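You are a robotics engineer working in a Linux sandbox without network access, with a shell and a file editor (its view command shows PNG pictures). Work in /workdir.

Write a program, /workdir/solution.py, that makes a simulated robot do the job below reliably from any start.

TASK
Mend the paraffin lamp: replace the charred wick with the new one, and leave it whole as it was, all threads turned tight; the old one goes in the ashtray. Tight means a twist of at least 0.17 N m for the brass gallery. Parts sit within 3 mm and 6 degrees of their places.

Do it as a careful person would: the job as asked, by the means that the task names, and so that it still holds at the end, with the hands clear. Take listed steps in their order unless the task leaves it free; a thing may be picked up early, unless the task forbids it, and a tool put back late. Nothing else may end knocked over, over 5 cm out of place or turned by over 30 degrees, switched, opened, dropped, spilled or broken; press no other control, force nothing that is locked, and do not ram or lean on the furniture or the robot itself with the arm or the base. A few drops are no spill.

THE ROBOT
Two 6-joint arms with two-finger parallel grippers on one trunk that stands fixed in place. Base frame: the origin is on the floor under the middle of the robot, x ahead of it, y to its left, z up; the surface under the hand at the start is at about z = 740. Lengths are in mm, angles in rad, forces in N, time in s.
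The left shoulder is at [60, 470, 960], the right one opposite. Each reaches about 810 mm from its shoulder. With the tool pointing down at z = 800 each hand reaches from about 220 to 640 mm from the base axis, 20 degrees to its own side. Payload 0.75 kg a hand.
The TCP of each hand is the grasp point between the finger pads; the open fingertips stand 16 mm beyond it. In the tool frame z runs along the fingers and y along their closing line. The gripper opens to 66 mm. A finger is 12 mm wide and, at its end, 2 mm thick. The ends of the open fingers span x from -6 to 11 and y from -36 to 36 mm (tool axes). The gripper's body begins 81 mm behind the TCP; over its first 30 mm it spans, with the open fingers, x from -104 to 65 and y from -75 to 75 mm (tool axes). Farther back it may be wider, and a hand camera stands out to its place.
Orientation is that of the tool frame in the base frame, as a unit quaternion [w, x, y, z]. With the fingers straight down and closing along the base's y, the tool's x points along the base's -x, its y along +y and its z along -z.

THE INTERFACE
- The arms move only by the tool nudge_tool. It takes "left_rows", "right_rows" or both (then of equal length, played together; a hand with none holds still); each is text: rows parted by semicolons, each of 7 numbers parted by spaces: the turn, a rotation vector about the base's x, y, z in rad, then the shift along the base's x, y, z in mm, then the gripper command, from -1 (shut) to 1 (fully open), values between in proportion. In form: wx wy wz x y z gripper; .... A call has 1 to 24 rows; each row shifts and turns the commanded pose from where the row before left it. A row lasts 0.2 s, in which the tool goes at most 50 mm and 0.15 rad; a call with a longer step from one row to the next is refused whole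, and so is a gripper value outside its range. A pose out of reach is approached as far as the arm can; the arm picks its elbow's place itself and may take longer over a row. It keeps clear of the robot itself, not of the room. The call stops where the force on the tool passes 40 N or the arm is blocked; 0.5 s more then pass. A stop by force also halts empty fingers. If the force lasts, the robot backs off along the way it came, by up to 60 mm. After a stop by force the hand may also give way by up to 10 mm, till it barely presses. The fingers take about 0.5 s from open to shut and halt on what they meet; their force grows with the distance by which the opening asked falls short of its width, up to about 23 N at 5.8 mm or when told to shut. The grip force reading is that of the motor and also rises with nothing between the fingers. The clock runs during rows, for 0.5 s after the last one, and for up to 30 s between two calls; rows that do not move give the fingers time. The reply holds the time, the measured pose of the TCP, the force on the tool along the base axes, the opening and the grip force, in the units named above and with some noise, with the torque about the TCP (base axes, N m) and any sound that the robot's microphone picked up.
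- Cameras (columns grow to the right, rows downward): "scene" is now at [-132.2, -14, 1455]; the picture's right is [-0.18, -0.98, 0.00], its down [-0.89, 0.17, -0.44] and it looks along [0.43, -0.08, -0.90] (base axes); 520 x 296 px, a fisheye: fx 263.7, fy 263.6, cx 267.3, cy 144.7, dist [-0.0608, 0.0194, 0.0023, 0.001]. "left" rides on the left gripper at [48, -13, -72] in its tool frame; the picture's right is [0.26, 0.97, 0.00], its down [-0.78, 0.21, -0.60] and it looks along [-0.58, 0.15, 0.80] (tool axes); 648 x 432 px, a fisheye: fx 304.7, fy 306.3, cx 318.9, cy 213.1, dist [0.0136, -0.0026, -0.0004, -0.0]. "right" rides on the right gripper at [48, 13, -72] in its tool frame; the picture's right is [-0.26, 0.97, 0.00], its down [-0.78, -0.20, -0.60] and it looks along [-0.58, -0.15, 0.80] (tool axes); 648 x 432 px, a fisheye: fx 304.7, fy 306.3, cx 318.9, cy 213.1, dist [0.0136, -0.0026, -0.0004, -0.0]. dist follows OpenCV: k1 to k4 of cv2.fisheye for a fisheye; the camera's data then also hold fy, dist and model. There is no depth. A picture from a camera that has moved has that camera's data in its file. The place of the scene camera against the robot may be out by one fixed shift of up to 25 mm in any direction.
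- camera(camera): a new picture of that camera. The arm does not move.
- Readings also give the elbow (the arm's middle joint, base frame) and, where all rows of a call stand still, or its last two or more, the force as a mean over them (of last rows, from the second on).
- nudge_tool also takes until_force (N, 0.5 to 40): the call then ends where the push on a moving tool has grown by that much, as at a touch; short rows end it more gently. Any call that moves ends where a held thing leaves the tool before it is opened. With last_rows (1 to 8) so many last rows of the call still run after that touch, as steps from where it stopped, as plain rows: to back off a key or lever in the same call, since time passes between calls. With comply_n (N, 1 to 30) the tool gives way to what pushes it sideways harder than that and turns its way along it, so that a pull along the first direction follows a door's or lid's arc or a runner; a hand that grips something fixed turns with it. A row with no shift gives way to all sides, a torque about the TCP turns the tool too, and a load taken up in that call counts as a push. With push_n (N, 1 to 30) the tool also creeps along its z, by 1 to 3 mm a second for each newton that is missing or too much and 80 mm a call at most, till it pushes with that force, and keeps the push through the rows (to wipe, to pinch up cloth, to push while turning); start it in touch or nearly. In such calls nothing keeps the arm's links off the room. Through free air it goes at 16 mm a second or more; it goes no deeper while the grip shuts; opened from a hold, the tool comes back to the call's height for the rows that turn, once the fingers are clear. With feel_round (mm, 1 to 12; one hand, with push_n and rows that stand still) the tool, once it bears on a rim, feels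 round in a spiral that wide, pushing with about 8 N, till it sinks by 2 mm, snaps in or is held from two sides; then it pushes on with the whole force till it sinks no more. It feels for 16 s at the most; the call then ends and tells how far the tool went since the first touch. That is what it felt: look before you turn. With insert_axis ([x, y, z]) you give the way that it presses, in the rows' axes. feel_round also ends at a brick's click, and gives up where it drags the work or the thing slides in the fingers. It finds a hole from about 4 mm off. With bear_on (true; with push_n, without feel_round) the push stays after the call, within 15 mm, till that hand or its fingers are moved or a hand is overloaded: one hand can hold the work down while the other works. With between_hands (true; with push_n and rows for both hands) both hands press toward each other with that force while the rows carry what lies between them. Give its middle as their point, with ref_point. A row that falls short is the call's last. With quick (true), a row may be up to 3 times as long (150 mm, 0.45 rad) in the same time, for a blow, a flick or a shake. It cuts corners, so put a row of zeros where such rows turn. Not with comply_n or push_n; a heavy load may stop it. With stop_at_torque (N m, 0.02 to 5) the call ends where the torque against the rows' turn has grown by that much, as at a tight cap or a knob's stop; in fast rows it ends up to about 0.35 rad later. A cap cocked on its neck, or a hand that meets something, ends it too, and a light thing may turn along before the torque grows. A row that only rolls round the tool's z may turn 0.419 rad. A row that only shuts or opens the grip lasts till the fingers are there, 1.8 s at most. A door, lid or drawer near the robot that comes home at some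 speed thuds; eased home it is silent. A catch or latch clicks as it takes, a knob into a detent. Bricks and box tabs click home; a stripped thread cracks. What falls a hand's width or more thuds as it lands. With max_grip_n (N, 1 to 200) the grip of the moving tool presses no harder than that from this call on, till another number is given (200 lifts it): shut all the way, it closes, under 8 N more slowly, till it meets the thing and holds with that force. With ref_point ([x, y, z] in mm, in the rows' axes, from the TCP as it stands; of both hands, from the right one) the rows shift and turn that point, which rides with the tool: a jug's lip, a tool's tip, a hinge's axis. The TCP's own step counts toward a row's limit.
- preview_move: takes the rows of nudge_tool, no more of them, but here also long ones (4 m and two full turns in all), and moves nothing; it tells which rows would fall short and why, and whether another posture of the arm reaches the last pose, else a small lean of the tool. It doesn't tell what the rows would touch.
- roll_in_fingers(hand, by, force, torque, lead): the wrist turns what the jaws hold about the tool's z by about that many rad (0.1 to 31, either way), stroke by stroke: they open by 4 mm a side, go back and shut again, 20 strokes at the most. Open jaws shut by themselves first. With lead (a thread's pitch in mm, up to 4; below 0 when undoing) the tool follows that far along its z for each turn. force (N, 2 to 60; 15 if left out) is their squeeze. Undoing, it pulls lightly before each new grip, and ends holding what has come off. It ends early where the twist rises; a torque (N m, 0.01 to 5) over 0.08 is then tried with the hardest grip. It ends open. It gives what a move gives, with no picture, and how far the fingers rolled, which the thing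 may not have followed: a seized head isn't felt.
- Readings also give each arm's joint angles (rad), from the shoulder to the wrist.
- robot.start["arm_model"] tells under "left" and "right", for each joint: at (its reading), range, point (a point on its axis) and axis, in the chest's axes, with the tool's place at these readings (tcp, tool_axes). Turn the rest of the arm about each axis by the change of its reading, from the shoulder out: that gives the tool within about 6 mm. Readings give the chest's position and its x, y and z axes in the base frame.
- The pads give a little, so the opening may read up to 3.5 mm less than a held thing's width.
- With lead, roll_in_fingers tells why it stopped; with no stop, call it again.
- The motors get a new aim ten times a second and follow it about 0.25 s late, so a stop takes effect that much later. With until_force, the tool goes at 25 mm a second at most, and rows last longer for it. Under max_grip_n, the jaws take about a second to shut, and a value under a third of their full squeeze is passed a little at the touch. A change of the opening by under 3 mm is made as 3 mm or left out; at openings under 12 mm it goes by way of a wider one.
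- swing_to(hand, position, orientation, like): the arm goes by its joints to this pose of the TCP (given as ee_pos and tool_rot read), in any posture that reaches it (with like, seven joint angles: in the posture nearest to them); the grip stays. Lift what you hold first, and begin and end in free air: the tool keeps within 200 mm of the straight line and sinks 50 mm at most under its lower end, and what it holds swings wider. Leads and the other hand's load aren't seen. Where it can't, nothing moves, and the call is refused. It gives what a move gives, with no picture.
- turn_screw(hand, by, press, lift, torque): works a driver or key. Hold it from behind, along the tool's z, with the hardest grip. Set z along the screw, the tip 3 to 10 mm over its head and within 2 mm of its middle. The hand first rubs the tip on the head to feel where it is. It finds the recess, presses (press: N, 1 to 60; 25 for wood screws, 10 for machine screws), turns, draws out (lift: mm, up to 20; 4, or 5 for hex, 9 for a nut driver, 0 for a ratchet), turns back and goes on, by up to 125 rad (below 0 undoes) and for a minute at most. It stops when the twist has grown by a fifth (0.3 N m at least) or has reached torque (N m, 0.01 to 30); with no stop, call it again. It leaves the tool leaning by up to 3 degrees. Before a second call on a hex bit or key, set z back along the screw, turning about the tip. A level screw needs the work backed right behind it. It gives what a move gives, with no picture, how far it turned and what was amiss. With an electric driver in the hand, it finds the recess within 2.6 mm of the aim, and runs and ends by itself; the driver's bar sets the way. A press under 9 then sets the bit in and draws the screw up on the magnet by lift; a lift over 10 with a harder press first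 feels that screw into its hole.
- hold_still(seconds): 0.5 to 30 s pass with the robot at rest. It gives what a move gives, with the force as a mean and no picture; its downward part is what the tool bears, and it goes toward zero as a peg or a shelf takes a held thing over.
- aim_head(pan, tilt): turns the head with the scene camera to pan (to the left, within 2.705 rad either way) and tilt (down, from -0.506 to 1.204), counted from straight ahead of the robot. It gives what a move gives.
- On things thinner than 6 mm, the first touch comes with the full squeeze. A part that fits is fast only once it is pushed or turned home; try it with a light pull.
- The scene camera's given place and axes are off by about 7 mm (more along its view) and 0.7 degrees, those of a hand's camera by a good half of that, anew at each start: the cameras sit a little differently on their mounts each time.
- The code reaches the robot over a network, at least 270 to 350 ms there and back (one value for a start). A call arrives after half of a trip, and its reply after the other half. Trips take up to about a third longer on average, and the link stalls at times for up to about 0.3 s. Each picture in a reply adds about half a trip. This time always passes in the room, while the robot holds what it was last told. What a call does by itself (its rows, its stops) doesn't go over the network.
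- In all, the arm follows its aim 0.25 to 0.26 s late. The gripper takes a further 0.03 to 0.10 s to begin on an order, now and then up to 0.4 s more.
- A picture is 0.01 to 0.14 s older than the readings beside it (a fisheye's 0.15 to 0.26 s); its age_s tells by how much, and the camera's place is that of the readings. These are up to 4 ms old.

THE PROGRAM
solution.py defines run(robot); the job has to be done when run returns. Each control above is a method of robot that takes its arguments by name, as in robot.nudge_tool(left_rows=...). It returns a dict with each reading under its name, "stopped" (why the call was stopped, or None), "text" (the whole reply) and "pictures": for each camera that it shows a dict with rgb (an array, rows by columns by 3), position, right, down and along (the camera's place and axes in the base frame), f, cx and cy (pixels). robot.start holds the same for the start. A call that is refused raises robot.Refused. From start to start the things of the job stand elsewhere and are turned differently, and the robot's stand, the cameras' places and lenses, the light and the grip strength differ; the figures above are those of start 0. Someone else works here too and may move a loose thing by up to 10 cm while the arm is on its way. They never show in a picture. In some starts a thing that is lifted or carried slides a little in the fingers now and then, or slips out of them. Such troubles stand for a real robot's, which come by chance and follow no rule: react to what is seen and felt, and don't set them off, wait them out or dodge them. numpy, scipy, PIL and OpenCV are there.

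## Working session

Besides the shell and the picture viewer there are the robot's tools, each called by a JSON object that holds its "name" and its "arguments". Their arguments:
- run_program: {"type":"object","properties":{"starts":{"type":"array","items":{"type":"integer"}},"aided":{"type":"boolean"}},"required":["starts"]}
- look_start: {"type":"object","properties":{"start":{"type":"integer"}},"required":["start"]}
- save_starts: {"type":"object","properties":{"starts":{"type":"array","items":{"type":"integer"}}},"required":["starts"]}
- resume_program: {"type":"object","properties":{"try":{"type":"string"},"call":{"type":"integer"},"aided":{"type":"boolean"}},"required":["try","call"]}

Start 0 reads:
t: 0.0
left_ee_pos: [288.2, 206.2, 1108.0]
left_tool_rot: [-0.007, 0.002, 1.0, 0.007]
left_ft_force: [0.3, 0.1, 0.8]
left_torque: [0.0, 0.06, 0.03]
left_grip_width: 66.1
left_grasp_force: 0.0
left_joint angles: [0.857, -0.01, 0.0, 1.422, 0.002, 1.749, 0.853]
left_elbow: [97.1, 426.9, 1261.1]
right_ee_pos: [285.7, -40.6, 1072.3]
right_tool_rot: [-0.005, -0.003, 1.0, -0.01]
right_ft_force: [-0.6, -0.1, 0.0]
right_torque: [-0.04, -0.01, -0.03]
right_grip_width: 66.1
right_grasp_force: 0.1
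right_joint angles: [1.087, 0.518, 0.0, 0.78, 0.002, 1.866, 1.079]
right_elbow: [152.9, -293.1, 1191.1]
chest position: [-0.1, 0.1, 960.0]
chest axes: [[1.0, 0.0004, 0.0], [-0.0004, 1.0, 0.0], [0.0, 0.0, 1.0]]
head pan, tilt: [-0.185, 1.121]
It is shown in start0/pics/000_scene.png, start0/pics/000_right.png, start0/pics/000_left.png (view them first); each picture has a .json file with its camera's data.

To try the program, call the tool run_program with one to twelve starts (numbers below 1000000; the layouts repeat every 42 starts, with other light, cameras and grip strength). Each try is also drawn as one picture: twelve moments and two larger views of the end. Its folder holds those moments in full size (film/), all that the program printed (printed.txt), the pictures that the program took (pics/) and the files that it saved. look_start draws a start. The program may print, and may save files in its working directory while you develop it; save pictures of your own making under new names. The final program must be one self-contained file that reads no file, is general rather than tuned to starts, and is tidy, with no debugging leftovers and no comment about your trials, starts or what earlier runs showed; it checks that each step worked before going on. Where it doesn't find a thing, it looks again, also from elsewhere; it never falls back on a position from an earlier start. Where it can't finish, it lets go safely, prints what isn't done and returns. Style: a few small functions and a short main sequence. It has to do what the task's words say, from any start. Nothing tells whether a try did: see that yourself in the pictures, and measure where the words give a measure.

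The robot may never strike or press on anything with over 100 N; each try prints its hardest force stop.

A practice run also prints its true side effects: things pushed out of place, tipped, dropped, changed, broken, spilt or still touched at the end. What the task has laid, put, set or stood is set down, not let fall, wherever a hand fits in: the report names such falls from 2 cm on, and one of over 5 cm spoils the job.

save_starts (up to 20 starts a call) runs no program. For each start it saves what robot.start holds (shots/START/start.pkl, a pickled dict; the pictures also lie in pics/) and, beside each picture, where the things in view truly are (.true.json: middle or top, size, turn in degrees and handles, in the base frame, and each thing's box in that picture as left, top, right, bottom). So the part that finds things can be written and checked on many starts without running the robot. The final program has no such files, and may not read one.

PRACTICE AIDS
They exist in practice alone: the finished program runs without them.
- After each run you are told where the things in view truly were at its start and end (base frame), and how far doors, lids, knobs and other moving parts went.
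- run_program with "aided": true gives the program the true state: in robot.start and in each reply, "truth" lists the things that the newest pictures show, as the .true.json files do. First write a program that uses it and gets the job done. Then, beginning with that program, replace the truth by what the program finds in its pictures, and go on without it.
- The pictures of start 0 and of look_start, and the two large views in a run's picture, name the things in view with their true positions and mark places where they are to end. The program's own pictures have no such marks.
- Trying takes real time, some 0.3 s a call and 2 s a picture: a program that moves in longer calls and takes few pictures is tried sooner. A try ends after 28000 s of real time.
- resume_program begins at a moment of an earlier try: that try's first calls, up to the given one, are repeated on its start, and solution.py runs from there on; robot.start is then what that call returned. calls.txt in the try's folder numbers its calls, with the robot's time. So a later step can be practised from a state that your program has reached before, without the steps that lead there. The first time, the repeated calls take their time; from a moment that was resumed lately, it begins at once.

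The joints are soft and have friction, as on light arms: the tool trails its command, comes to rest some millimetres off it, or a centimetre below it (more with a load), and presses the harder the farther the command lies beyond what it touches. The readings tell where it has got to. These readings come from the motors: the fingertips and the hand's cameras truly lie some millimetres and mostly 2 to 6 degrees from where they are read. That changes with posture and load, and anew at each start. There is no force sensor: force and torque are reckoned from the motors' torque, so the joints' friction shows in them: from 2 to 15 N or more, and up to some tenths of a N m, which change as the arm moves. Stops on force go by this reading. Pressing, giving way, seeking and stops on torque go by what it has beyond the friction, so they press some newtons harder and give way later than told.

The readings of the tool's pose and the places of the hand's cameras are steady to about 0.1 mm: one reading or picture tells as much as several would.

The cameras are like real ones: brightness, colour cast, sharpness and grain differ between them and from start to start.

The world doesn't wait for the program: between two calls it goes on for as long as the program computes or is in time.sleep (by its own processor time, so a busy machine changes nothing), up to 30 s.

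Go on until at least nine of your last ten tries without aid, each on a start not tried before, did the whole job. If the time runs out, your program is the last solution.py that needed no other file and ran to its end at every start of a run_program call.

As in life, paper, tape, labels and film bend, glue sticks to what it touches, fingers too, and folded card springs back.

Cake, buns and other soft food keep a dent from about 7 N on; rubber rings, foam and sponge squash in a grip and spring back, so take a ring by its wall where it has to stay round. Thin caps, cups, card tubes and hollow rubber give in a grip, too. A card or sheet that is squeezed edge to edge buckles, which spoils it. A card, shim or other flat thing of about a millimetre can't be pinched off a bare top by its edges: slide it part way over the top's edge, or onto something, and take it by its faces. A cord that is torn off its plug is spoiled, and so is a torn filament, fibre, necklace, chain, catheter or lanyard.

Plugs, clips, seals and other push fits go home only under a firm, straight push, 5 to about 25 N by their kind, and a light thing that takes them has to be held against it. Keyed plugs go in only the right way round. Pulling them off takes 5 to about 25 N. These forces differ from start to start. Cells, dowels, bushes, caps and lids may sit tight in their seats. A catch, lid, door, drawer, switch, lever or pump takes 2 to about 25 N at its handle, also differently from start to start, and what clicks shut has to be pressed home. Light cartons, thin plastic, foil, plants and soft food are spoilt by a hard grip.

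```bash
cd /workdir; ls -laR . | head -50; cat start0/pics/*.json; nproc; free -g; python3 -V
```

```text
.:
total 16
drwxr-xr-x  4 agent agent 4096 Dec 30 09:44 .
drwxr-xr-x 22 root  root  4096 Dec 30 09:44 ..
drwxr-xr-x  2 agent agent 4096 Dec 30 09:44 pics
drwxr-xr-x  3 agent agent 4096 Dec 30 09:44 start0

./pics:
total 8
drwxr-xr-x 2 agent agent 4096 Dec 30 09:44 .
drwxr-xr-x 4 agent agent 4096 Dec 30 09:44 ..

./start0:
total 12
drwxr-xr-x 3 agent agent 4096 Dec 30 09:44 .
drwxr-xr-x 4 agent agent 4096 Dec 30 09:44 ..
drwxr-xr-x 2 agent agent 4096 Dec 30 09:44 pics

./start0/pics:
total 988
drwxr-xr-x 2 agent agent   4096 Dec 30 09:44 .
drwxr-xr-x 3 agent agent   4096 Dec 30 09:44 ..
-rw-r--r-- 1 agent agent    269 Jan  1  1970 000_left.json
-rw-r--r-- 1 agent agent 392875 Jan  1  1970 000_left.png
-rw-r--r-- 1 agent agent    270 Jan  1  1970 000_right.json
-rw-r--r-- 1 agent agent 370268 Jan  1  1970 000_right.png
-rw-r--r-- 1 agent agent    272 Jan  1  1970 000_scene.json
-rw-r--r-- 1 agent agent 222720 Jan  1  1970 000_scene.png
{"position": [240.7, 193.3, 1181.2], "right": [-0.2534, 0.9672, 0.0177], "down": [0.7844, 0.1947, 0.5889], "along": [0.5661, 0.163, -0.808], "f": 304.7, "cx": 318.9, "cy": 213.1, "fy": 306.3, "dist": [0.0136, -0.0026, -0.0004, -0.0], "model": "fisheye", "age_s": 0.178}{"position": [237.5, -26.7, 1144.7], "right": [0.2477, 0.9687, -0.0211], "down": [0.7842, -0.1877, 0.5915], "along": [0.569, -0.163, -0.806], "f": 304.7, "cx": 318.9, "cy": 213.1, "fy": 306.3, "dist": [0.0136, -0.0026, -0.0004, -0.0], "model": "fisheye", "age_s": 0.157}{"position": [-132.2, -14.0, 1455.0], "right": [-0.1833, -0.9831, 0.0], "down": [-0.8851, 0.165, -0.4352], "along": [0.4278, -0.0797, -0.9004], "f": 263.7, "cx": 267.3, "cy": 144.7, "fy": 263.6, "dist": [-0.0608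, 0.0194, 0.0023, 0.001], "model": "fisheye", "age_s": 0.189}2
               total        used        free      shared  buff/cache   available
Mem:               3           0           3           0           0           3
Swap:              0           0           0
Python 3.13.15
```

View /workdir/start0/pics/000_scene.png

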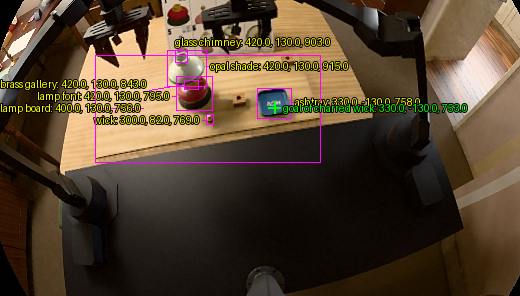

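View /workdir/start0/pics/000_right.png

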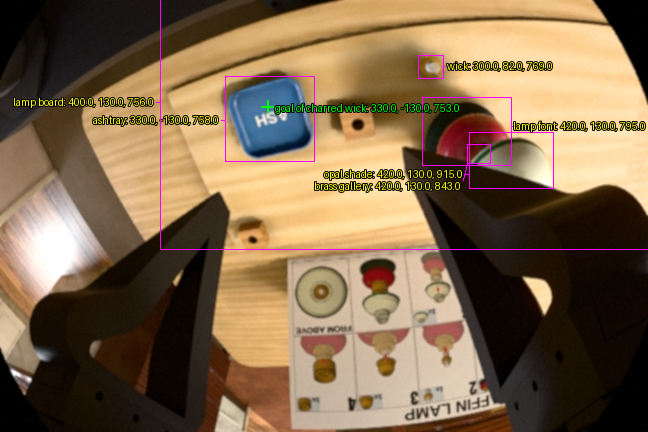

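View /workdir/start0/pics/000_left.png

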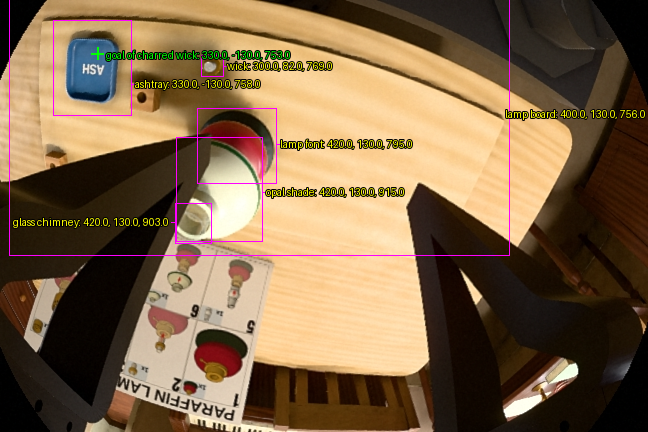

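{"name": "save_starts", "arguments": {"starts": [0,1,2,3,4,5,6,7,8,9,10,11,12,13,14,15,16,17,18,19]}}

```text
shots/0: start.pkl, pics/000_scene.true.json, pics/000_right.true.json, pics/000_left.true.json
shots/1: start.pkl, pics/000_scene.true.json, pics/000_right.true.json, pics/000_left.true.json
shots/2: start.pkl, pics/000_scene.true.json, pics/000_right.true.json, pics/000_left.true.json
shots/3: start.pkl, pics/000_scene.true.json, pics/000_right.true.json, pics/000_left.true.json
shots/4: start.pkl, pics/000_scene.true.json, pics/000_right.true.json, pics/000_left.true.json
shots/5: start.pkl, pics/000_scene.true.json, pics/000_right.true.json, pics/000_left.true.json
shots/6: start.pkl, pics/000_scene.true.json, pics/000_right.true.json, pics/000_left.true.json
shots/7: start.pkl, pics/000_scene.true.json, pics/000_right.true.json, pics/000_left.true.json
shots/8: start.pkl, pics/000_scene.true.json, pics/000_right.true.json, pics/000_left.true.json
shots/9: start.pkl, pics/000_scene.true.json, pics/000_right.true.json, pics/000_left.true.json
shots/10: start.pkl, pics/000_scene.true.json, pics/000_right.true.json, pics/000_left.true.json
shots/11: start.pkl, pics/000_scene.true.json, pics/000_right.true.json, pics/000_left.true.json
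shots/12: start.pkl, pics/000_scene.true.json, pics/000_right.true.json, pics/000_left.true.json
shots/13: start.pkl, pics/000_scene.true.json, pics/000_right.true.json, pics/000_left.true.json
shots/14: start.pkl, pics/000_scene.true.json, pics/000_right.true.json, pics/000_left.true.json
shots/15: start.pkl, pics/000_scene.true.json, pics/000_right.true.json, pics/000_left.true.json
shots/16: start.pkl, pics/000_scene.true.json, pics/000_right.true.json, pics/000_left.true.json
shots/17: start.pkl, pics/000_scene.true.json, pics/000_right.true.json, pics/000_left.true.json
shots/18: start.pkl, pics/000_scene.true.json, pics/000_right.true.json, pics/000_left.true.json
shots/19: start.pkl, pics/000_scene.true.json, pics/000_right.true.json, pics/000_left.true.json
```

{"name": "look_start", "arguments": {"start": 1}}

```text
t: 0.0
left_ee_pos: [332.1, 254.6, 1044.0]
left_tool_rot: [-0.008, 0.002, 1.0, 0.007]
left_ft_force: [-0.5, -0.1, -0.2]
left_torque: [-0.03, -0.05, -0.05]
left_grip_width: 66.0
left_grasp_force: 0.0
left_joint angles: [0.67, -0.026, 0.0, 1.656, 0.0, 1.532, 0.667]
left_elbow: [100.0, 438.1, 1261.2]
right_ee_pos: [287.2, -11.6, 1040.6]
right_tool_rot: [-0.006, -0.004, 1.0, -0.01]
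right_ft_force: [1.0, 1.7, 0.7]
right_torque: [-0.06, 0.0, -0.01]
right_grip_width: 66.0
right_grasp_force: 0.0
right_joint angles: [1.11, 0.635, 0.0, 0.686, 0.002, 1.845, 1.103]
right_elbow: [160.0, -268.0, 1166.1]
chest position: [0.1, 0.1, 960.1]
chest axes: [[1.0, 0.0, 0.0], [0.0, 1.0, 0.0], [0.0, 0.0, 1.0]]
head pan, tilt: [-0.335, 0.916]
pictures: runs/002_start1/pics/000_scene.png, runs/002_start1/pics/000_right.png, runs/002_start1/pics/000_left.png
```

```bash
cd /workdir; ls -R shots/0 runs; cat shots/0/pics/000_scene.true.json; echo; cat shots/0/pics/000_right.true.json; python3 -c "
import pickle
d=pickle.load(open('shots/0/start.pkl','rb'))
for k,v in d.items():
    if k=='pictures':
        for c,p in v.items(): print(c,{a:(b if a!='rgb' else b.shape) for a,b in p.items()})
    else: print(k,repr(v))
"
```

```text
runs:
002_start1

runs/002_start1:
pics

runs/002_start1/pics:
000_left.json
000_left.png
000_right.json
000_right.png
000_scene.json
000_scene.png

shots/0:
pics
start.pkl

shots/0/pics:
000_left.json
000_left.png
000_left.true.json
000_right.json
000_right.png
000_right.true.json
000_scene.json
000_scene.png
000_scene.true.json
{"time_s": 0.0, "things": [{"name": "wick", "centre": [300.0, 82.0, 769.0], "size": [25.0, 25.0, 41.0], "yaw": 95.0, "tilt": 0, "foot_top_z": [749.0, 790.0], "box": [206, 114, 213, 124]}, {"name": "glass chimney", "centre": [420.0, 130.0, 903.0], "size": [55.0, 55.0, 110.0], "yaw": -90.0, "tilt": 0, "foot_top_z": [848.0, 958.0], "box": [175, 50, 187, 62]}, {"name": "opal shade", "centre": [420.0, 130.0, 915.0], "size": [120.0, 117.0, 60.0], "yaw": -90.0, "tilt": 0, "foot_top_z": [885.0, 945.0], "box": [167, 50, 206, 86]}, {"name": "brass gallery", "centre": [420.0, 130.0, 843.0], "size": [50.0, 50.0, 37.0], "yaw": -90.0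, "tilt": 0, "foot_top_z": [825.0, 862.0], "box": [184, 80, 198, 89]}, {"name": "dish", "top": [330.0, -130.0, 753.0], "size": [94.0, 94.0], "yaw": -90.0}, {"name": "ashtray", "centre": [330.0, -130.0, 758.0], "size": [100.0, 100.0, 18.0], "yaw": -90.0, "tilt": 0, "foot_top_z": [749.0, 767.0], "box": [257, 88, 291, 118]}, {"name": "lamp font", "centre": [420.0, 130.0, 795.0], "size": [120.0, 120.0, 92.0], "yaw": -90.0, "tilt": 0, "foot_top_z": [749.0, 841.0], "box": [176, 76, 212, 110]}, {"name": "lamp board", "centre": [400.0, 130.0, 756.0], "size": [800.0, 300.0, 33.0], "yaw": -90.0, "tilt": 0, "foot_top_z": [740.0, 773.0], "box": [95, 55, 320, 162]}]}
{"time_s": 0.0, "things": [{"name": "wick", "centre": [300.0, 82.0, 769.0], "size": [25.0, 25.0, 41.0], "yaw": 95.0, "tilt": 0, "foot_top_z": [749.0, 790.0], "box": [418, 55, 443, 78]}, {"name": "glass chimney", "centre": [420.0, 130.0, 903.0], "size": [55.0, 55.0, 110.0], "yaw": -90.0, "tilt": 0, "foot_top_z": [848.0, 958.0]}, {"name": "opal shade", "centre": [420.0, 130.0, 915.0], "size": [120.0, 117.0, 60.0], "yaw": -90.0, "tilt": 0, "foot_top_z": [885.0, 945.0], "box": [469, 132, 553, 188]}, {"name": "brass gallery", "centre": [420.0, 130.0, 843.0], "size": [50.0, 50.0, 37.0], "yaw": -90.0, "tilt": 0, "foot_top_z": [825.0, 862.0], "box": [467, 144, 490, 163]}, {"name": "dish", "top": [330.0, -130.0, 753.0], "size": [94.0, 94.0], "yaw": -90.0}, {"name": "ashtray", "centre": [330.0, -130.0, 758.0], "size": [100.0, 100.0, 18.0], "yaw": -90.0, "tilt": 0, "foot_top_z": [749.0, 767.0], "box": [225, 76, 314, 161]}, {"name": "lamp font", "centre": [420.0, 130.0, 795.0], "size": [120.0, 120.0, 92.0], "yaw": -90.0, "tilt": 0, "foot_top_z": [749.0, 841.0], "box": [422, 97, 511, 165]}, {"name": "lamp board", "centre": [400.0, 130.0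, 756.0], "size": [800.0, 300.0, 33.0], "yaw": -90.0, "tilt": 0, "foot_top_z": [740.0, 773.0], "box": [160, -49, 668, 249]}]}stopped None
text 't: 0.0\nleft_ee_pos: [288.2, 206.2, 1108.0]\nleft_tool_rot: [-0.007, 0.002, 1.0, 0.007]\nleft_ft_force: [0.3, 0.1, 0.8]\nleft_torque: [0.0, 0.06, 0.03]\nleft_grip_width: 66.1\nleft_grasp_force: 0.0\nleft_joint angles: [0.857, -0.01, 0.0, 1.422, 0.002, 1.749, 0.853]\nleft_elbow: [97.1, 426.9, 1261.1]\nright_ee_pos: [285.7, -40.6, 1072.3]\nright_tool_rot: [-0.005, -0.003, 1.0, -0.01]\nright_ft_force: [-0.6, -0.1, 0.0]\nright_torque: [-0.04, -0.01, -0.03]\nright_grip_width: 66.1\nright_grasp_force: 0.1\nright_joint angles: [1.087, 0.518, 0.0, 0.78, 0.002, 1.866, 1.079]\nright_elbow: [152.9, -293.1, 1191.1]\nchest position: [-0.1, 0.1, 960.0]\nchest axes: [[1.0, 0.0004, 0.0], [-0.0004, 1.0, 0.0], [0.0, 0.0, 1.0]]\nhead pan, tilt: [-0.185, 1.121]'
t 0.0
left_ee_pos [288.2, 206.2, 1108.0]
left_tool_rot [-0.007, 0.002, 1.0, 0.007]
left_ft_force [0.3, 0.1, 0.8]
left_torque [0.0, 0.06, 0.03]
left_grip_width 66.1
left_grasp_force 0.0
left_joint angles [0.857, -0.01, 0.0, 1.422, 0.002, 1.749, 0.853]
left_elbow [97.1, 426.9, 1261.1]
right_ee_pos [285.7, -40.6, 1072.3]
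right_tool_rot [-0.005, -0.003, 1.0, -0.01]
right_ft_force [-0.6, -0.1, 0.0]
right_torque [-0.04, -0.01, -0.03]
right_grip_width 66.1
right_grasp_force 0.1
right_joint angles [1.087, 0.518, 0.0, 0.78, 0.002, 1.866, 1.079]
right_elbow [152.9, -293.1, 1191.1]
chest position [-0.1, 0.1, 960.0]
chest axes [[1.0, 0.0004, 0.0], [-0.0004, 1.0, 0.0], [0.0, 0.0, 1.0]]
head pan, tilt [-0.185, 1.121]
scene {'position': array([-132.2,  -14. , 1455. ]), 'right': array([-0.1833, -0.9831,  0.    ]), 'down': array([-0.8851,  0.165 , -0.4352]), 'along': array([ 0.4278, -0.0797, -0.9004]), 'f': 263.7, 'cx': 267.3, 'cy': 144.7, 'fy': 263.6, 'dist': array([-0.0608,  0.0194,  0.0023,  0.001 ]), 'model': 'fisheye', 'age_s': 0.189, 'rgb': (296, 520, 3)}
right {'position': array([ 237.5,  -26.7, 1144.7]), 'right': array([ 0.2477,  0.9687, -0.0211]), 'down': array([ 0.7842, -0.1877,  0.5915]), 'along': array([ 0.569, -0.163, -0.806]), 'f': 304.7, 'cx': 318.9, 'cy': 213.1, 'fy': 306.3, 'dist': array([ 0.0136, -0.0026, -0.0004, -0.    ]), 'model': 'fisheye', 'age_s': 0.157, 'rgb': (432, 648, 3)}
left {'position': array([ 240.7,  193.3, 1181.2]), 'right': array([-0.2534,  0.9672,  0.0177]), 'down': array([0.7844, 0.1947, 0.5889]), 'along': array([ 0.5661,  0.163 , -0.808 ]), 'f': 304.7, 'cx': 318.9, 'cy': 213.1, 'fy': 306.3, 'dist': array([ 0.0136, -0.0026, -0.0004, -0.    ]), 'model': 'fisheye', 'age_s': 0.178, 'rgb': (432, 648, 3)}
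arm_model {'left': {'at': [0.85713, -0.00995, 0.0, 1.42262, 0.0014, 1.74882, 0.85312], 'range': [[-3.05433, 3.05433], [-1.81514, 1.22173], [0.0, 0.0], [0.03491, 3.10669], [-3.05433, 3.05433], [-1.8326, 2.19911], [-3.05433, 3.05433]], 'point': [[60.0, 470.0, -48.0], [60.0, 470.0, 0.0], [60.0, 470.0, 0.0], [97.0, 427.2, 300.6], [226.3, 277.9, 332.1], [291.0, 203.3, 347.8], [289.5, 204.8, 243.1]], 'axis': [[0.0, 0.0, -1.0], [0.756, 0.6546, 0.0], [0.0, 0.0, 0.0], [0.756, 0.6546, 0.0], [-0.6465, 0.7465, -0.1575], [0.7561, 0.6545, -0.0013], [0.014, -0.0142, 0.9998]], 'slides': [False, False, False, False, False, False, False], 'tcp': [288.2, 206.1, 148.1], 'tool_axes': [[-0.9999, 0.0034, 0.0133], [0.0036, 0.9999, 0.0141], [-0.0133, 0.0142, -0.9998]]}, 'right': {'at': [1.08699, 0.51871, 0.0, 0.77929, 0.00122, 1.86593, 1.07896], 'range': [[-3.05433, 3.05433], [-1.81514, 1.22173], [0.0, 0.0], [0.03491, 3.10669], [-3.05433, 3.05433], [-1.8326, 2.19911], [-3.05433, 3.05433]], 'point': [[60.0, -470.0, -48.1], [60.0, -470.0, 0.0], [60.0, -470.0, 0.0], [153.2, -292.6, 231.0], [242.9, -122.1, 284.9], [287.7, -36.8, 311.9], [286.5, -38.8, 207.1]], 'axis': [[0.0, 0.0, 1.0], [-0.8852, 0.4652, 0.0], [0.0, 0.0, 0.0], [-0.8852, 0.4652, 0.0], [0.448, 0.8525, 0.2694], [-0.8854, 0.4649, 0.0013], [-0.0115, -0.0192, -0.9998]], 'slides': [False, False, False, False, False, False, False], 'tcp': [285.4, -40.7, 112.2], 'tool_axes': [[-0.9999, -0.0074, 0.0108], [-0.0076, 0.9998, -0.0191], [-0.0107, -0.0192, -0.9998]]}}
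```

View /workdir/runs/002_start1/pics/000_scene.png

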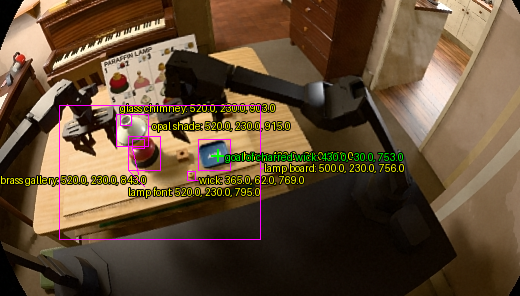

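View /workdir/runs/002_start1/pics/000_right.png

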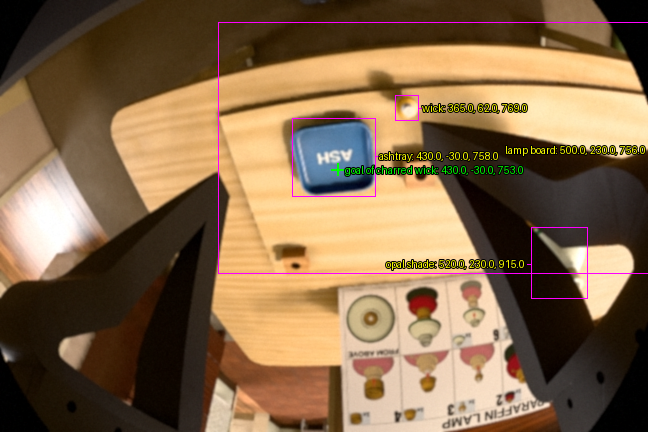

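{"name": "save_starts", "arguments": {"starts": [20,21,22,23,24,25,26,27,28,29,30,31,32,33,34,35,36,37,38,39]}}

```text
shots/20: start.pkl, pics/000_scene.true.json, pics/000_right.true.json, pics/000_left.true.json
shots/21: start.pkl, pics/000_scene.true.json, pics/000_right.true.json, pics/000_left.true.json
shots/22: start.pkl, pics/000_scene.true.json, pics/000_right.true.json, pics/000_left.true.json
shots/23: start.pkl, pics/000_scene.true.json, pics/000_right.true.json, pics/000_left.true.json
shots/24: start.pkl, pics/000_scene.true.json, pics/000_right.true.json, pics/000_left.true.json
shots/25: start.pkl, pics/000_scene.true.json, pics/000_right.true.json, pics/000_left.true.json
shots/26: start.pkl, pics/000_scene.true.json, pics/000_right.true.json, pics/000_left.true.json
shots/27: start.pkl, pics/000_scene.true.json, pics/000_right.true.json, pics/000_left.true.json
shots/28: start.pkl, pics/000_scene.true.json, pics/000_right.true.json, pics/000_left.true.json
shots/29: start.pkl, pics/000_scene.true.json, pics/000_right.true.json, pics/000_left.true.json
shots/30: start.pkl, pics/000_scene.true.json, pics/000_right.true.json, pics/000_left.true.json
shots/31: start.pkl, pics/000_scene.true.json, pics/000_right.true.json, pics/000_left.true.json
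shots/32: start.pkl, pics/000_scene.true.json, pics/000_right.true.json, pics/000_left.true.json
shots/33: start.pkl, pics/000_scene.true.json, pics/000_right.true.json, pics/000_left.true.json
shots/34: start.pkl, pics/000_scene.true.json, pics/000_right.true.json, pics/000_left.true.json
shots/35: start.pkl, pics/000_scene.true.json, pics/000_right.true.json, pics/000_left.true.json
shots/36: start.pkl, pics/000_scene.true.json, pics/000_right.true.json, pics/000_left.true.json
shots/37: start.pkl, pics/000_scene.true.json, pics/000_right.true.json, pics/000_left.true.json
shots/38: start.pkl, pics/000_scene.true.json, pics/000_right.true.json, pics/000_left.true.json
shots/39: start.pkl, pics/000_scene.true.json, pics/000_right.true.json, pics/000_left.true.json
```

{"name": "save_starts", "arguments": {"starts": [40,41,42,43,84]}}

```text
shots/40: start.pkl, pics/000_scene.true.json, pics/000_right.true.json, pics/000_left.true.json
shots/41: start.pkl, pics/000_scene.true.json, pics/000_right.true.json, pics/000_left.true.json
shots/42: start.pkl, pics/000_scene.true.json, pics/000_right.true.json, pics/000_left.true.json
shots/43: start.pkl, pics/000_scene.true.json, pics/000_right.true.json, pics/000_left.true.json
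shots/84: start.pkl, pics/000_scene.true.json, pics/000_right.true.json, pics/000_left.true.json
```

```bash
cd /workdir; cat > tab.py <<'E'
import json,pickle,glob,os
import numpy as np
for s in sorted(int(x) for x in os.listdir('shots')):
    T={}
    for c in ['scene','left','right']:
        for t in json.load(open(f'shots/{s}/pics/000_{c}.true.json'))['things']:
            T[t['name']]=t
    d=pickle.load(open(f'shots/{s}/start.pkl','rb'))
    def g(n): 
        return (T[n]['centre'],T[n]['yaw']) if n in T else None
    print(s,'lamp',g('lamp font'),'ash',g('ashtray'),'wick',g('wick'),'board',g('lamp board'),T['lamp board']['size'], 'gal',g('brass gallery'),[n for n in T if n not in('wick','glass chimney','opal shade','brass gallery','dish','ashtray','lamp font','lamp board')])
    print('     ',d['left_ee_pos'],d['right_ee_pos'],d['head pan, tilt'],d['chest position'],d['pictures']['scene']['position'],d['pictures']['left']['f'],d['pictures']['left']['rgb'].shape,d['pictures']['scene']['f'])
E
python3 tab.py
```

```text
0 lamp ([420.0, 130.0, 795.0], -90.0) ash ([330.0, -130.0, 758.0], -90.0) wick ([300.0, 82.0, 769.0], 95.0) board ([400.0, 130.0, 756.0], -90.0) [800.0, 300.0, 33.0] gal ([420.0, 130.0, 843.0], -90.0) []
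      [288.2, 206.2, 1108.0] [285.7, -40.6, 1072.3] [-0.185, 1.121] [-0.1, 0.1, 960.0] [-132.2  -14.  1455. ] 304.7 (432, 648, 3) 263.7
1 lamp ([520.0, 230.0, 795.0], -90.0) ash ([430.0, -30.0, 758.0], -90.0) wick ([365.0, 62.0, 769.0], 136.0) board ([500.0, 230.0, 756.0], -90.0) [800.0, 300.0, 33.0] gal ([520.0, 230.0, 843.0], -90.0) []
      [332.1, 254.6, 1044.0] [287.2, -11.6, 1040.6] [-0.335, 0.916] [0.1, 0.1, 960.1] [-117.4  -31.3 1472.5] 304.7 (432, 648, 3) 263.7
2 lamp ([420.0, 130.0, 795.0], -90.0) ash ([374.0, -114.0, 758.0], -97.0) wick ([309.0, 61.0, 769.0], 51.0) board ([400.0, 130.0, 756.0], -90.0) [800.0, 300.0, 33.0] gal None []
      [337.7, 247.8, 1078.8] [282.2, -58.6, 1041.6] [0.199, 0.77] [-0.2, 0.0, 960.1] [-103.3   20.9 1487.3] 304.7 (432, 648, 3) 263.7
3 lamp ([370.0, 30.0, 795.0], -90.0) ash ([395.0, -152.0, 758.0], -179.0) wick ([292.0, -71.0, 769.0], -144.0) board ([350.0, 30.0, 756.0], -90.0) [800.0, 300.0, 33.0] gal None ['lamp leaflet']
      [334.1, 116.5, 1042.2] [313.0, -164.8, 1074.4] [0.527, 1.126] [-0.0, -0.0, 959.9] [-141.6   38.  1454.7] 304.7 (432, 648, 3) 263.7
4 lamp ([470.0, 80.0, 795.0], -90.0) ash ([386.0, -157.0, 758.0], -5.0) wick None board ([450.0, 80.0, 756.0], -90.0) [800.0, 300.0, 33.0] gal ([470.0, 80.0, 843.0], -90.0) []
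      [263.0, 121.8, 1096.0] [278.4, -77.2, 1071.2] [-0.094, 0.634] [-0.0, -0.1, 960.0] [ -93.4  -10.7 1502.3] 304.7 (432, 648, 3) 263.7
5 lamp ([420.0, 130.0, 795.0], -90.0) ash ([330.0, -130.0, 758.0], -90.0) wick ([269.0, -44.0, 769.0], -33.0) board ([400.0, 130.0, 756.0], -90.0) [800.0, 300.0, 33.0] gal ([420.0, 130.0, 843.0], -90.0) []
      [328.2, 260.0, 1098.4] [284.1, -50.6, 1041.2] [0.438, 1.201] [0.1, -0.1, 960.1] [-145.5   28.8 1449.2] 304.7 (432, 648, 3) 263.7
6 lamp ([470.0, 180.0, 795.0], -90.0) ash ([373.0, -56.0, 758.0], -126.0) wick ([491.0, 16.0, 769.0], 45.0) board ([450.0, 180.0, 756.0], -90.0) [800.0, 300.0, 33.0] gal ([470.0, 180.0, 843.0], -90.0) []
      [321.8, 268.0, 1122.2] [286.6, -22.5, 1040.7] [-0.248, 1.201] [0.1, 0.2, 960.0] [-141.2  -16.6 1449.3] 304.7 (432, 648, 3) 263.7
7 lamp ([470.0, 80.0, 795.0], -90.0) ash ([342.0, -134.0, 758.0], -11.0) wick ([497.0, -39.0, 769.0], -172.0) board ([450.0, 80.0, 756.0], -90.0) [800.0, 300.0, 33.0] gal ([470.0, 80.0, 843.0], -90.0) []
      [321.5, 148.0, 1042.9] [280.3, -68.6, 1042.0] [-0.407, 0.869] [-0.0, -0.1, 960.1] [-116.4  -39.  1477. ] 304.7 (432, 648, 3) 263.7
8 lamp ([420.0, 230.0, 795.0], -90.0) ash ([330.0, -30.0, 758.0], -90.0) wick ([436.0, 105.0, 769.0], -12.0) board ([400.0, 230.0, 756.0], -90.0) [800.0, 300.0, 33.0] gal None []
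      [381.6, 353.8, 1092.3] [287.4, 10.5, 1040.8] [0.553, 0.618] [-0.1, 0.1, 960.2] [-109.3   60.4 1503.9] 304.7 (432, 648, 3) 263.7
9 lamp ([420.0, 180.0, 795.0], -90.0) ash ([330.0, -80.0, 758.0], -90.0) wick ([291.0, 39.0, 769.0], 160.0) board ([400.0, 180.0, 756.0], -90.0) [800.0, 300.0, 33.0] gal ([420.0, 180.0, 843.0], -90.0) []
      [370.0, 291.6, 1085.0] [287.0, -17.6, 1041.4] [0.325, 1.037] [-0.1, 0.2, 960.3] [-127.2   26.9 1461.8] 304.7 (432, 648, 3) 263.7
10 lamp ([470.0, 130.0, 795.0], -90.0) ash ([380.0, -130.0, 758.0], -90.0) wick ([338.0, 9.0, 769.0], -29.0) board ([450.0, 130.0, 756.0], -90.0) [800.0, 300.0, 33.0] gal None ['lamp leaflet']
      [360.5, 211.8, 1043.2] [282.1, -56.3, 1041.6] [0.246, 0.852] [-0.0, 0.1, 960.0] [-110.    24.3 1478.8] 304.7 (432, 648, 3) 263.7
11 lamp ([420.0, 130.0, 795.0], -90.0) ash ([434.0, -87.0, 758.0], -97.0) wick ([318.0, 140.0, 769.0], 146.0) board ([400.0, 130.0, 756.0], -90.0) [800.0, 300.0, 33.0] gal ([420.0, 130.0, 843.0], -90.0) []
      [353.3, 303.7, 1116.5] [282.0, -62.3, 1077.0] [-0.393, 0.92] [-0.0, 0.0, 959.8] [-119.7  -36.1 1472.1] 304.7 (432, 648, 3) 263.7
12 lamp ([420.0, 130.0, 795.0], -90.0) ash ([330.0, -130.0, 758.0], -90.0) wick ([283.0, -29.0, 769.0], -37.0) board ([400.0, 130.0, 756.0], -90.0) [800.0, 300.0, 33.0] gal ([420.0, 130.0, 843.0], -90.0) []
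      [348.0, 231.2, 1064.4] [336.7, -102.0, 1041.6] [-0.258, 0.913] [0.1, 0.1, 960.0] [-115.   -24.3 1472.9] 304.7 (432, 648, 3) 263.7
13 lamp ([470.0, 80.0, 795.0], -90.0) ash ([424.0, -162.0, 758.0], -65.0) wick ([458.0, -29.0, 769.0], -129.0) board ([450.0, 80.0, 756.0], -90.0) [800.0, 300.0, 33.0] gal ([470.0, 80.0, 843.0], -90.0) []
      [306.3, 737.2, 1058.4] [342.2, -84.7, 1041.9] [0.45, 0.641] [-0.1, -0.0, 960.0] [-104.7   49.5 1501.5] 304.7 (432, 648, 3) 263.7
14 lamp ([470.0, 180.0, 795.0], -90.0) ash ([376.0, -44.0, 758.0], -105.0) wick ([341.0, 80.0, 769.0], 38.0) board ([450.0, 180.0, 756.0], -90.0) [800.0, 300.0, 33.0] gal ([470.0, 180.0, 843.0], -90.0) []
      [345.4, 330.9, 1120.0] [287.2, -7.6, 1040.2] [-0.154, 0.688] [-0.1, 0.1, 960.0] [ -97.2  -17.1 1496.1] 304.7 (432, 648, 3) 263.7
15 lamp ([420.0, 130.0, 795.0], -90.0) ash ([330.0, -130.0, 758.0], -90.0) wick ([313.0, 7.0, 769.0], -100.0) board ([400.0, 130.0, 756.0], -90.0) [800.0, 300.0, 33.0] gal ([420.0, 130.0, 843.0], -90.0) []
      [276.5, 222.4, 1129.0] [284.7, -43.3, 1072.8] [-0.281, 1.201] [0.1, -0.1, 960.1] [-141.8  -18.9 1449.3] 304.7 (432, 648, 3) 263.7
16 lamp ([470.0, 80.0, 795.0], -90.0) ash ([350.0, -127.0, 758.0], 34.0) wick ([503.0, -51.0, 769.0], 97.0) board ([450.0, 80.0, 756.0], -90.0) [800.0, 300.0, 33.0] gal ([470.0, 80.0, 843.0], -90.0) []
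      [297.3, 192.5, 1112.2] [339.3, -94.8, 1041.8] [0.513, 0.916] [-0.0, 0.2, 960.0] [-124.4   46.6 1472.6] 304.7 (432, 648, 3) 263.7
17 lamp ([420.0, 180.0, 795.0], -90.0) ash ([330.0, -80.0, 758.0], -90.0) wick ([358.0, 78.0, 769.0], -78.0) board ([400.0, 180.0, 756.0], -90.0) [800.0, 300.0, 33.0] gal ([420.0, 180.0, 843.0], -90.0) []
      [275.7, 223.1, 1152.1] [287.5, -6.0, 1040.8] [0.36, 1.147] [-0.1, 0.0, 960.0] [-138.2   25.9 1453. ] 304.7 (432, 648, 3) 263.7
18 lamp ([420.0, 230.0, 795.0], -90.0) ash None wick ([277.0, 90.0, 769.0], 62.0) board ([400.0, 230.0, 756.0], -90.0) [800.0, 300.0, 33.0] gal None []
      [348.8, 460.3, 1119.8] [394.9, -469.4, 1034.1] [0.717, 0.613] [-0.0, 0.2, 960.1] [-120.2   75.7 1504.5] 304.7 (432, 648, 3) 263.7
19 lamp ([370.0, 130.0, 795.0], -90.0) ash ([313.0, -111.0, 758.0], 95.0) wick ([348.0, 13.0, 769.0], 110.0) board ([350.0, 130.0, 756.0], -90.0) [800.0, 300.0, 33.0] gal None []
      [324.7, 264.2, 1110.8] [284.9, -43.4, 1075.7] [0.241, 0.637] [-0.0, 0.0, 960.2] [ -96.5   27.1 1501.7] 304.7 (432, 648, 3) 263.7
20 lamp ([420.0, 130.0, 795.0], -90.0) ash ([330.0, -130.0, 758.0], -90.0) wick ([324.0, 142.0, 769.0], 169.0) board ([400.0, 130.0, 756.0], -90.0) [800.0, 300.0, 33.0] gal ([420.0, 130.0, 843.0], -90.0) []
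      [276.0, 222.9, 1142.6] [281.8, -61.1, 1041.7] [-0.34, 1.18] [-0.2, -0.1, 960.0] [-141.   -23.3 1450.7] 304.7 (432, 648, 3) 263.7
21 lamp ([420.0, 130.0, 795.0], -90.0) ash ([330.0, -130.0, 758.0], -90.0) wick ([408.0, -24.0, 769.0], -111.0) board ([400.0, 130.0, 756.0], -90.0) [800.0, 300.0, 33.0] gal ([420.0, 130.0, 843.0], -90.0) ['lamp leaflet']
      [334.3, 252.2, 1071.6] [285.4, -39.0, 1062.5] [0.311, 1.15] [-0.1, 0.0, 960.0] [-137.5   22.3 1452.7] 304.7 (432, 648, 3) 263.7
22 lamp ([520.0, 230.0, 795.0], -90.0) ash ([383.0, 32.0, 758.0], -82.0) wick ([422.0, 171.0, 769.0], 140.0) board ([500.0, 230.0, 756.0], -90.0) [800.0, 300.0, 33.0] gal ([520.0, 230.0, 843.0], -90.0) []
      [291.4, 301.3, 1151.1] [287.1, 6.5, 1040.8] [-0.206, 0.812] [-0.2, 0.0, 960.1] [-106.3  -21.1 1482.9] 304.7 (432, 648, 3) 263.7
23 lamp ([420.0, 180.0, 795.0], -90.0) ash ([330.0, -80.0, 758.0], -90.0) wick ([311.0, 88.0, 769.0], 159.0) board ([400.0, 180.0, 756.0], -90.0) [800.0, 300.0, 33.0] gal ([420.0, 180.0, 843.0], -90.0) []
      [316.7, 274.3, 1117.8] [287.0, -19.7, 1041.0] [0.262, 0.873] [0.1, -0.1, 959.9] [-112.    25.5 1476.8] 304.7 (432, 648, 3) 263.7
24 lamp ([420.0, 130.0, 795.0], -90.0) ash ([386.0, -116.0, 758.0], 21.0) wick ([288.0, -44.0, 769.0], 26.0) board ([400.0, 130.0, 756.0], -90.0) [800.0, 300.0, 33.0] gal ([420.0, 130.0, 843.0], -90.0) []
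      [351.1, 273.5, 1087.8] [276.3, -83.9, 1094.4] [-0.222, 0.731] [-0.2, -0.1, 960.1] [-101.3  -23.7 1491.3] 304.7 (432, 648, 3) 263.7
25 lamp ([420.0, 130.0, 795.0], -90.0) ash ([330.0, -130.0, 758.0], -90.0) wick ([357.0, 27.0, 769.0], -158.0) board ([400.0, 130.0, 756.0], -90.0) [800.0, 300.0, 33.0] gal ([420.0, 130.0, 843.0], -90.0) []
      [300.9, 187.6, 1081.8] [285.5, -35.5, 1041.9] [-0.108, 1.047] [-0.0, -0.1, 960.1] [-124.2   -9.  1460.9] 304.7 (432, 648, 3) 263.7
26 lamp ([420.0, 30.0, 795.0], -90.0) ash ([440.0, -161.0, 758.0], -107.0) wick ([324.0, -4.0, 769.0], -122.0) board ([400.0, 30.0, 756.0], -90.0) [800.0, 300.0, 33.0] gal None []
      [266.2, 114.7, 1096.0] [275.4, -88.4, 1087.5] [0.08, 0.663] [-0.0, 0.1, 959.9] [ -95.     9.1 1498.8] 304.7 (432, 648, 3) 263.7
27 lamp ([420.0, 230.0, 795.0], -90.0) ash None wick ([281.0, 52.0, 769.0], -171.0) board ([400.0, 230.0, 756.0], -90.0) [800.0, 300.0, 33.0] gal None []
      [280.2, 350.7, 1075.8] [394.9, -469.8, 1034.3] [-0.042, 0.534] [-0.1, 0.1, 960.0] [ -88.4   -5.  1513.8] 304.7 (432, 648, 3) 263.7
28 lamp ([420.0, 30.0, 795.0], -90.0) ash ([330.0, -230.0, 758.0], -90.0) wick None board ([400.0, 30.0, 756.0], -90.0) [800.0, 300.0, 33.0] gal ([420.0, 30.0, 843.0], -90.0) ['lamp leaflet']
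      [325.3, 139.5, 1042.6] [325.1, -138.3, 1042.9] [-0.031, 0.974] [0.1, 0.1, 959.8] [-117.1   -2.7 1467.3] 304.7 (432, 648, 3) 263.7
29 lamp ([470.0, 80.0, 795.0], -90.0) ash ([346.0, -146.0, 758.0], -24.0) wick ([494.0, -51.0, 769.0], -80.0) board ([450.0, 80.0, 756.0], -90.0) [800.0, 300.0, 33.0] gal ([470.0, 80.0, 843.0], -90.0) []
      [313.8, 164.2, 1043.3] [277.2, -80.9, 1091.8] [0.19, 0.548] [0.2, -0.0, 960.0] [ -91.    22.2 1512.1] 304.7 (432, 648, 3) 263.7
30 lamp ([470.0, 180.0, 795.0], -90.0) ash ([380.0, -80.0, 758.0], -90.0) wick ([467.0, 78.0, 769.0], 95.0) board ([450.0, 180.0, 756.0], -90.0) [800.0, 300.0, 33.0] gal None []
      [314.4, 277.0, 1115.2] [287.5, -10.6, 1061.4] [0.072, 0.48] [-0.1, -0.1, 960.0] [ -86.6    8.7 1520.2] 304.7 (432, 648, 3) 263.7
31 lamp ([370.0, 30.0, 795.0], -90.0) ash ([330.0, -200.0, 758.0], 93.0) wick ([278.0, -23.0, 769.0], 50.0) board ([350.0, 30.0, 756.0], -90.0) [800.0, 300.0, 33.0] gal None ['lamp leaflet']
      [327.2, 133.7, 1042.2] [267.5, -110.4, 1073.5] [0.04, 0.724] [0.0, -0.1, 960.0] [ -98.3    4.3 1492.1] 304.7 (432, 648, 3) 263.7
32 lamp ([420.0, 80.0, 795.0], -90.0) ash ([330.0, -180.0, 758.0], -90.0) wick ([395.0, -98.0, 769.0], -169.0) board ([400.0, 80.0, 756.0], -90.0) [800.0, 300.0, 33.0] gal ([420.0, 80.0, 843.0], -90.0) []
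      [310.7, 733.6, 1075.1] [334.9, -111.1, 1042.0] [-0.154, 1.047] [0.0, -0.0, 960.1] [-124.7  -12.7 1460.8] 304.7 (432, 648, 3) 263.7
33 lamp ([470.0, 80.0, 795.0], -90.0) ash ([380.0, -180.0, 758.0], -90.0) wick ([320.0, -64.0, 769.0], 63.0) board ([450.0, 80.0, 756.0], -90.0) [800.0, 300.0, 33.0] gal None []
      [307.6, 176.7, 1122.2] [336.7, -104.3, 1041.6] [0.106, 0.66] [-0.0, -0.1, 959.9] [ -95.    12.  1499.2] 304.7 (432, 648, 3) 263.7
34 lamp ([370.0, 80.0, 795.0], -90.0) ash ([330.0, -163.0, 758.0], 162.0) wick ([375.0, -52.0, 769.0], 118.0) board ([350.0, 80.0, 756.0], -90.0) [800.0, 300.0, 33.0] gal ([370.0, 80.0, 843.0], -90.0) []
      [297.4, 193.3, 1120.5] [265.0, -115.7, 1094.3] [-0.202, 0.789] [0.1, -0.0, 960.1] [-104.7  -21.  1485.1] 304.7 (432, 648, 3) 263.7
35 lamp ([470.0, 80.0, 795.0], -90.0) ash ([490.0, -104.0, 758.0], -123.0) wick ([329.0, -8.0, 769.0], -150.0) board ([450.0, 80.0, 756.0], -90.0) [800.0, 300.0, 33.0] gal None []
      [312.3, 166.7, 1082.4] [334.1, -113.2, 1041.9] [0.154, 0.634] [0.1, 0.1, 960.0] [ -94.3   17.5 1502.2] 304.7 (432, 648, 3) 263.7
36 lamp ([470.0, 130.0, 795.0], -90.0) ash ([358.0, -99.0, 758.0], -54.0) wick ([472.0, -20.0, 769.0], 25.0) board ([450.0, 130.0, 756.0], -90.0) [800.0, 300.0, 33.0] gal ([470.0, 130.0, 843.0], -90.0) []
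      [294.4, 196.6, 1102.0] [334.8, -109.9, 1042.2] [0.37, 1.052] [0.0, 0.0, 960.0] [-129.8   29.9 1460.5] 304.7 (432, 648, 3) 263.7
37 lamp ([520.0, 130.0, 795.0], -90.0) ash ([465.0, -115.0, 758.0], 100.0) wick ([531.0, 21.0, 769.0], -8.0) board ([500.0, 130.0, 756.0], -90.0) [800.0, 300.0, 33.0] gal ([520.0, 130.0, 843.0], -90.0) []
      [282.3, 758.1, 1099.4] [337.8, -101.4, 1042.0] [0.398, 0.752] [-0.2, 0.1, 960.2] [-108.3   41.5 1489.2] 304.7 (432, 648, 3) 263.7
38 lamp ([370.0, 180.0, 795.0], -90.0) ash ([325.0, -49.0, 758.0], -12.0) wick ([390.0, 75.0, 769.0], 55.0) board ([350.0, 180.0, 756.0], -90.0) [800.0, 300.0, 33.0] gal ([370.0, 180.0, 843.0], -90.0) []
      [277.4, 314.9, 1172.0] [286.2, -26.8, 1040.9] [0.117, 1.094] [-0.1, -0.0, 960.1] [-128.7    9.1 1457.1] 304.7 (432, 648, 3) 263.7
39 lamp ([470.0, 130.0, 795.0], -90.0) ash ([444.0, -97.0, 758.0], -158.0) wick ([364.0, 26.0, 769.0], 48.0) board ([450.0, 130.0, 756.0], -90.0) [800.0, 300.0, 33.0] gal ([470.0, 130.0, 843.0], -90.0) []
      [346.7, 234.5, 1043.6] [339.8, -95.1, 1041.8] [-0.323, 0.915] [0.1, -0.0, 959.9] [-117.   -30.1 1472.6] 304.7 (432, 648, 3) 263.7
40 lamp ([470.0, 180.0, 795.0], -90.0) ash ([342.0, -23.0, 758.0], -171.0) wick ([382.0, 65.0, 769.0], 37.0) board ([450.0, 180.0, 756.0], -90.0) [800.0, 300.0, 33.0] gal None []
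      [302.3, 290.2, 1128.4] [286.9, -17.5, 1041.4] [-0.028, 0.641] [-0.1, -0.1, 960.0] [ -93.4   -3.2 1501.5] 304.7 (432, 648, 3) 263.7
41 lamp ([420.0, 230.0, 795.0], -90.0) ash None wick ([370.0, 125.0, 769.0], 82.0) board ([400.0, 230.0, 756.0], -90.0) [800.0, 300.0, 33.0] gal ([420.0, 230.0, 843.0], -90.0) ['lamp leaflet']
      [404.7, 443.9, 1089.9] [394.7, -470.1, 1034.1] [0.332, 1.201] [0.1, -0.0, 960.0] [-142.8   22.1 1449.3] 304.7 (432, 648, 3) 263.7
42 lamp ([420.0, 130.0, 795.0], -90.0) ash ([330.0, -130.0, 758.0], -90.0) wick ([300.0, 82.0, 769.0], 95.0) board ([400.0, 130.0, 756.0], -90.0) [800.0, 300.0, 33.0] gal ([420.0, 130.0, 843.0], -90.0) []
      [291.6, 201.1, 1114.4] [285.6, -36.8, 1041.2] [-0.222, 1.171] [-0.0, -0.1, 960.1] [-137.8  -15.5 1451.2] 304.7 (432, 648, 3) 263.7Traceback (most recent call last):
  File "/workdir/tab.py", line 11, in <module>
    print(s,'lamp',g('lamp font'),'ash',g('ashtray'),'wick',g('wick'),'board',g('lamp board'),T['lamp board']['size'], 'gal',g('brass gallery'),[n for n in T if n not in('wick','glass chimney','opal shade','brass gallery','dish','ashtray','lamp font','lamp board')])
                                                                                              ~^^^^^^^^^^^^^^
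KeyError: 'lamp board'
```

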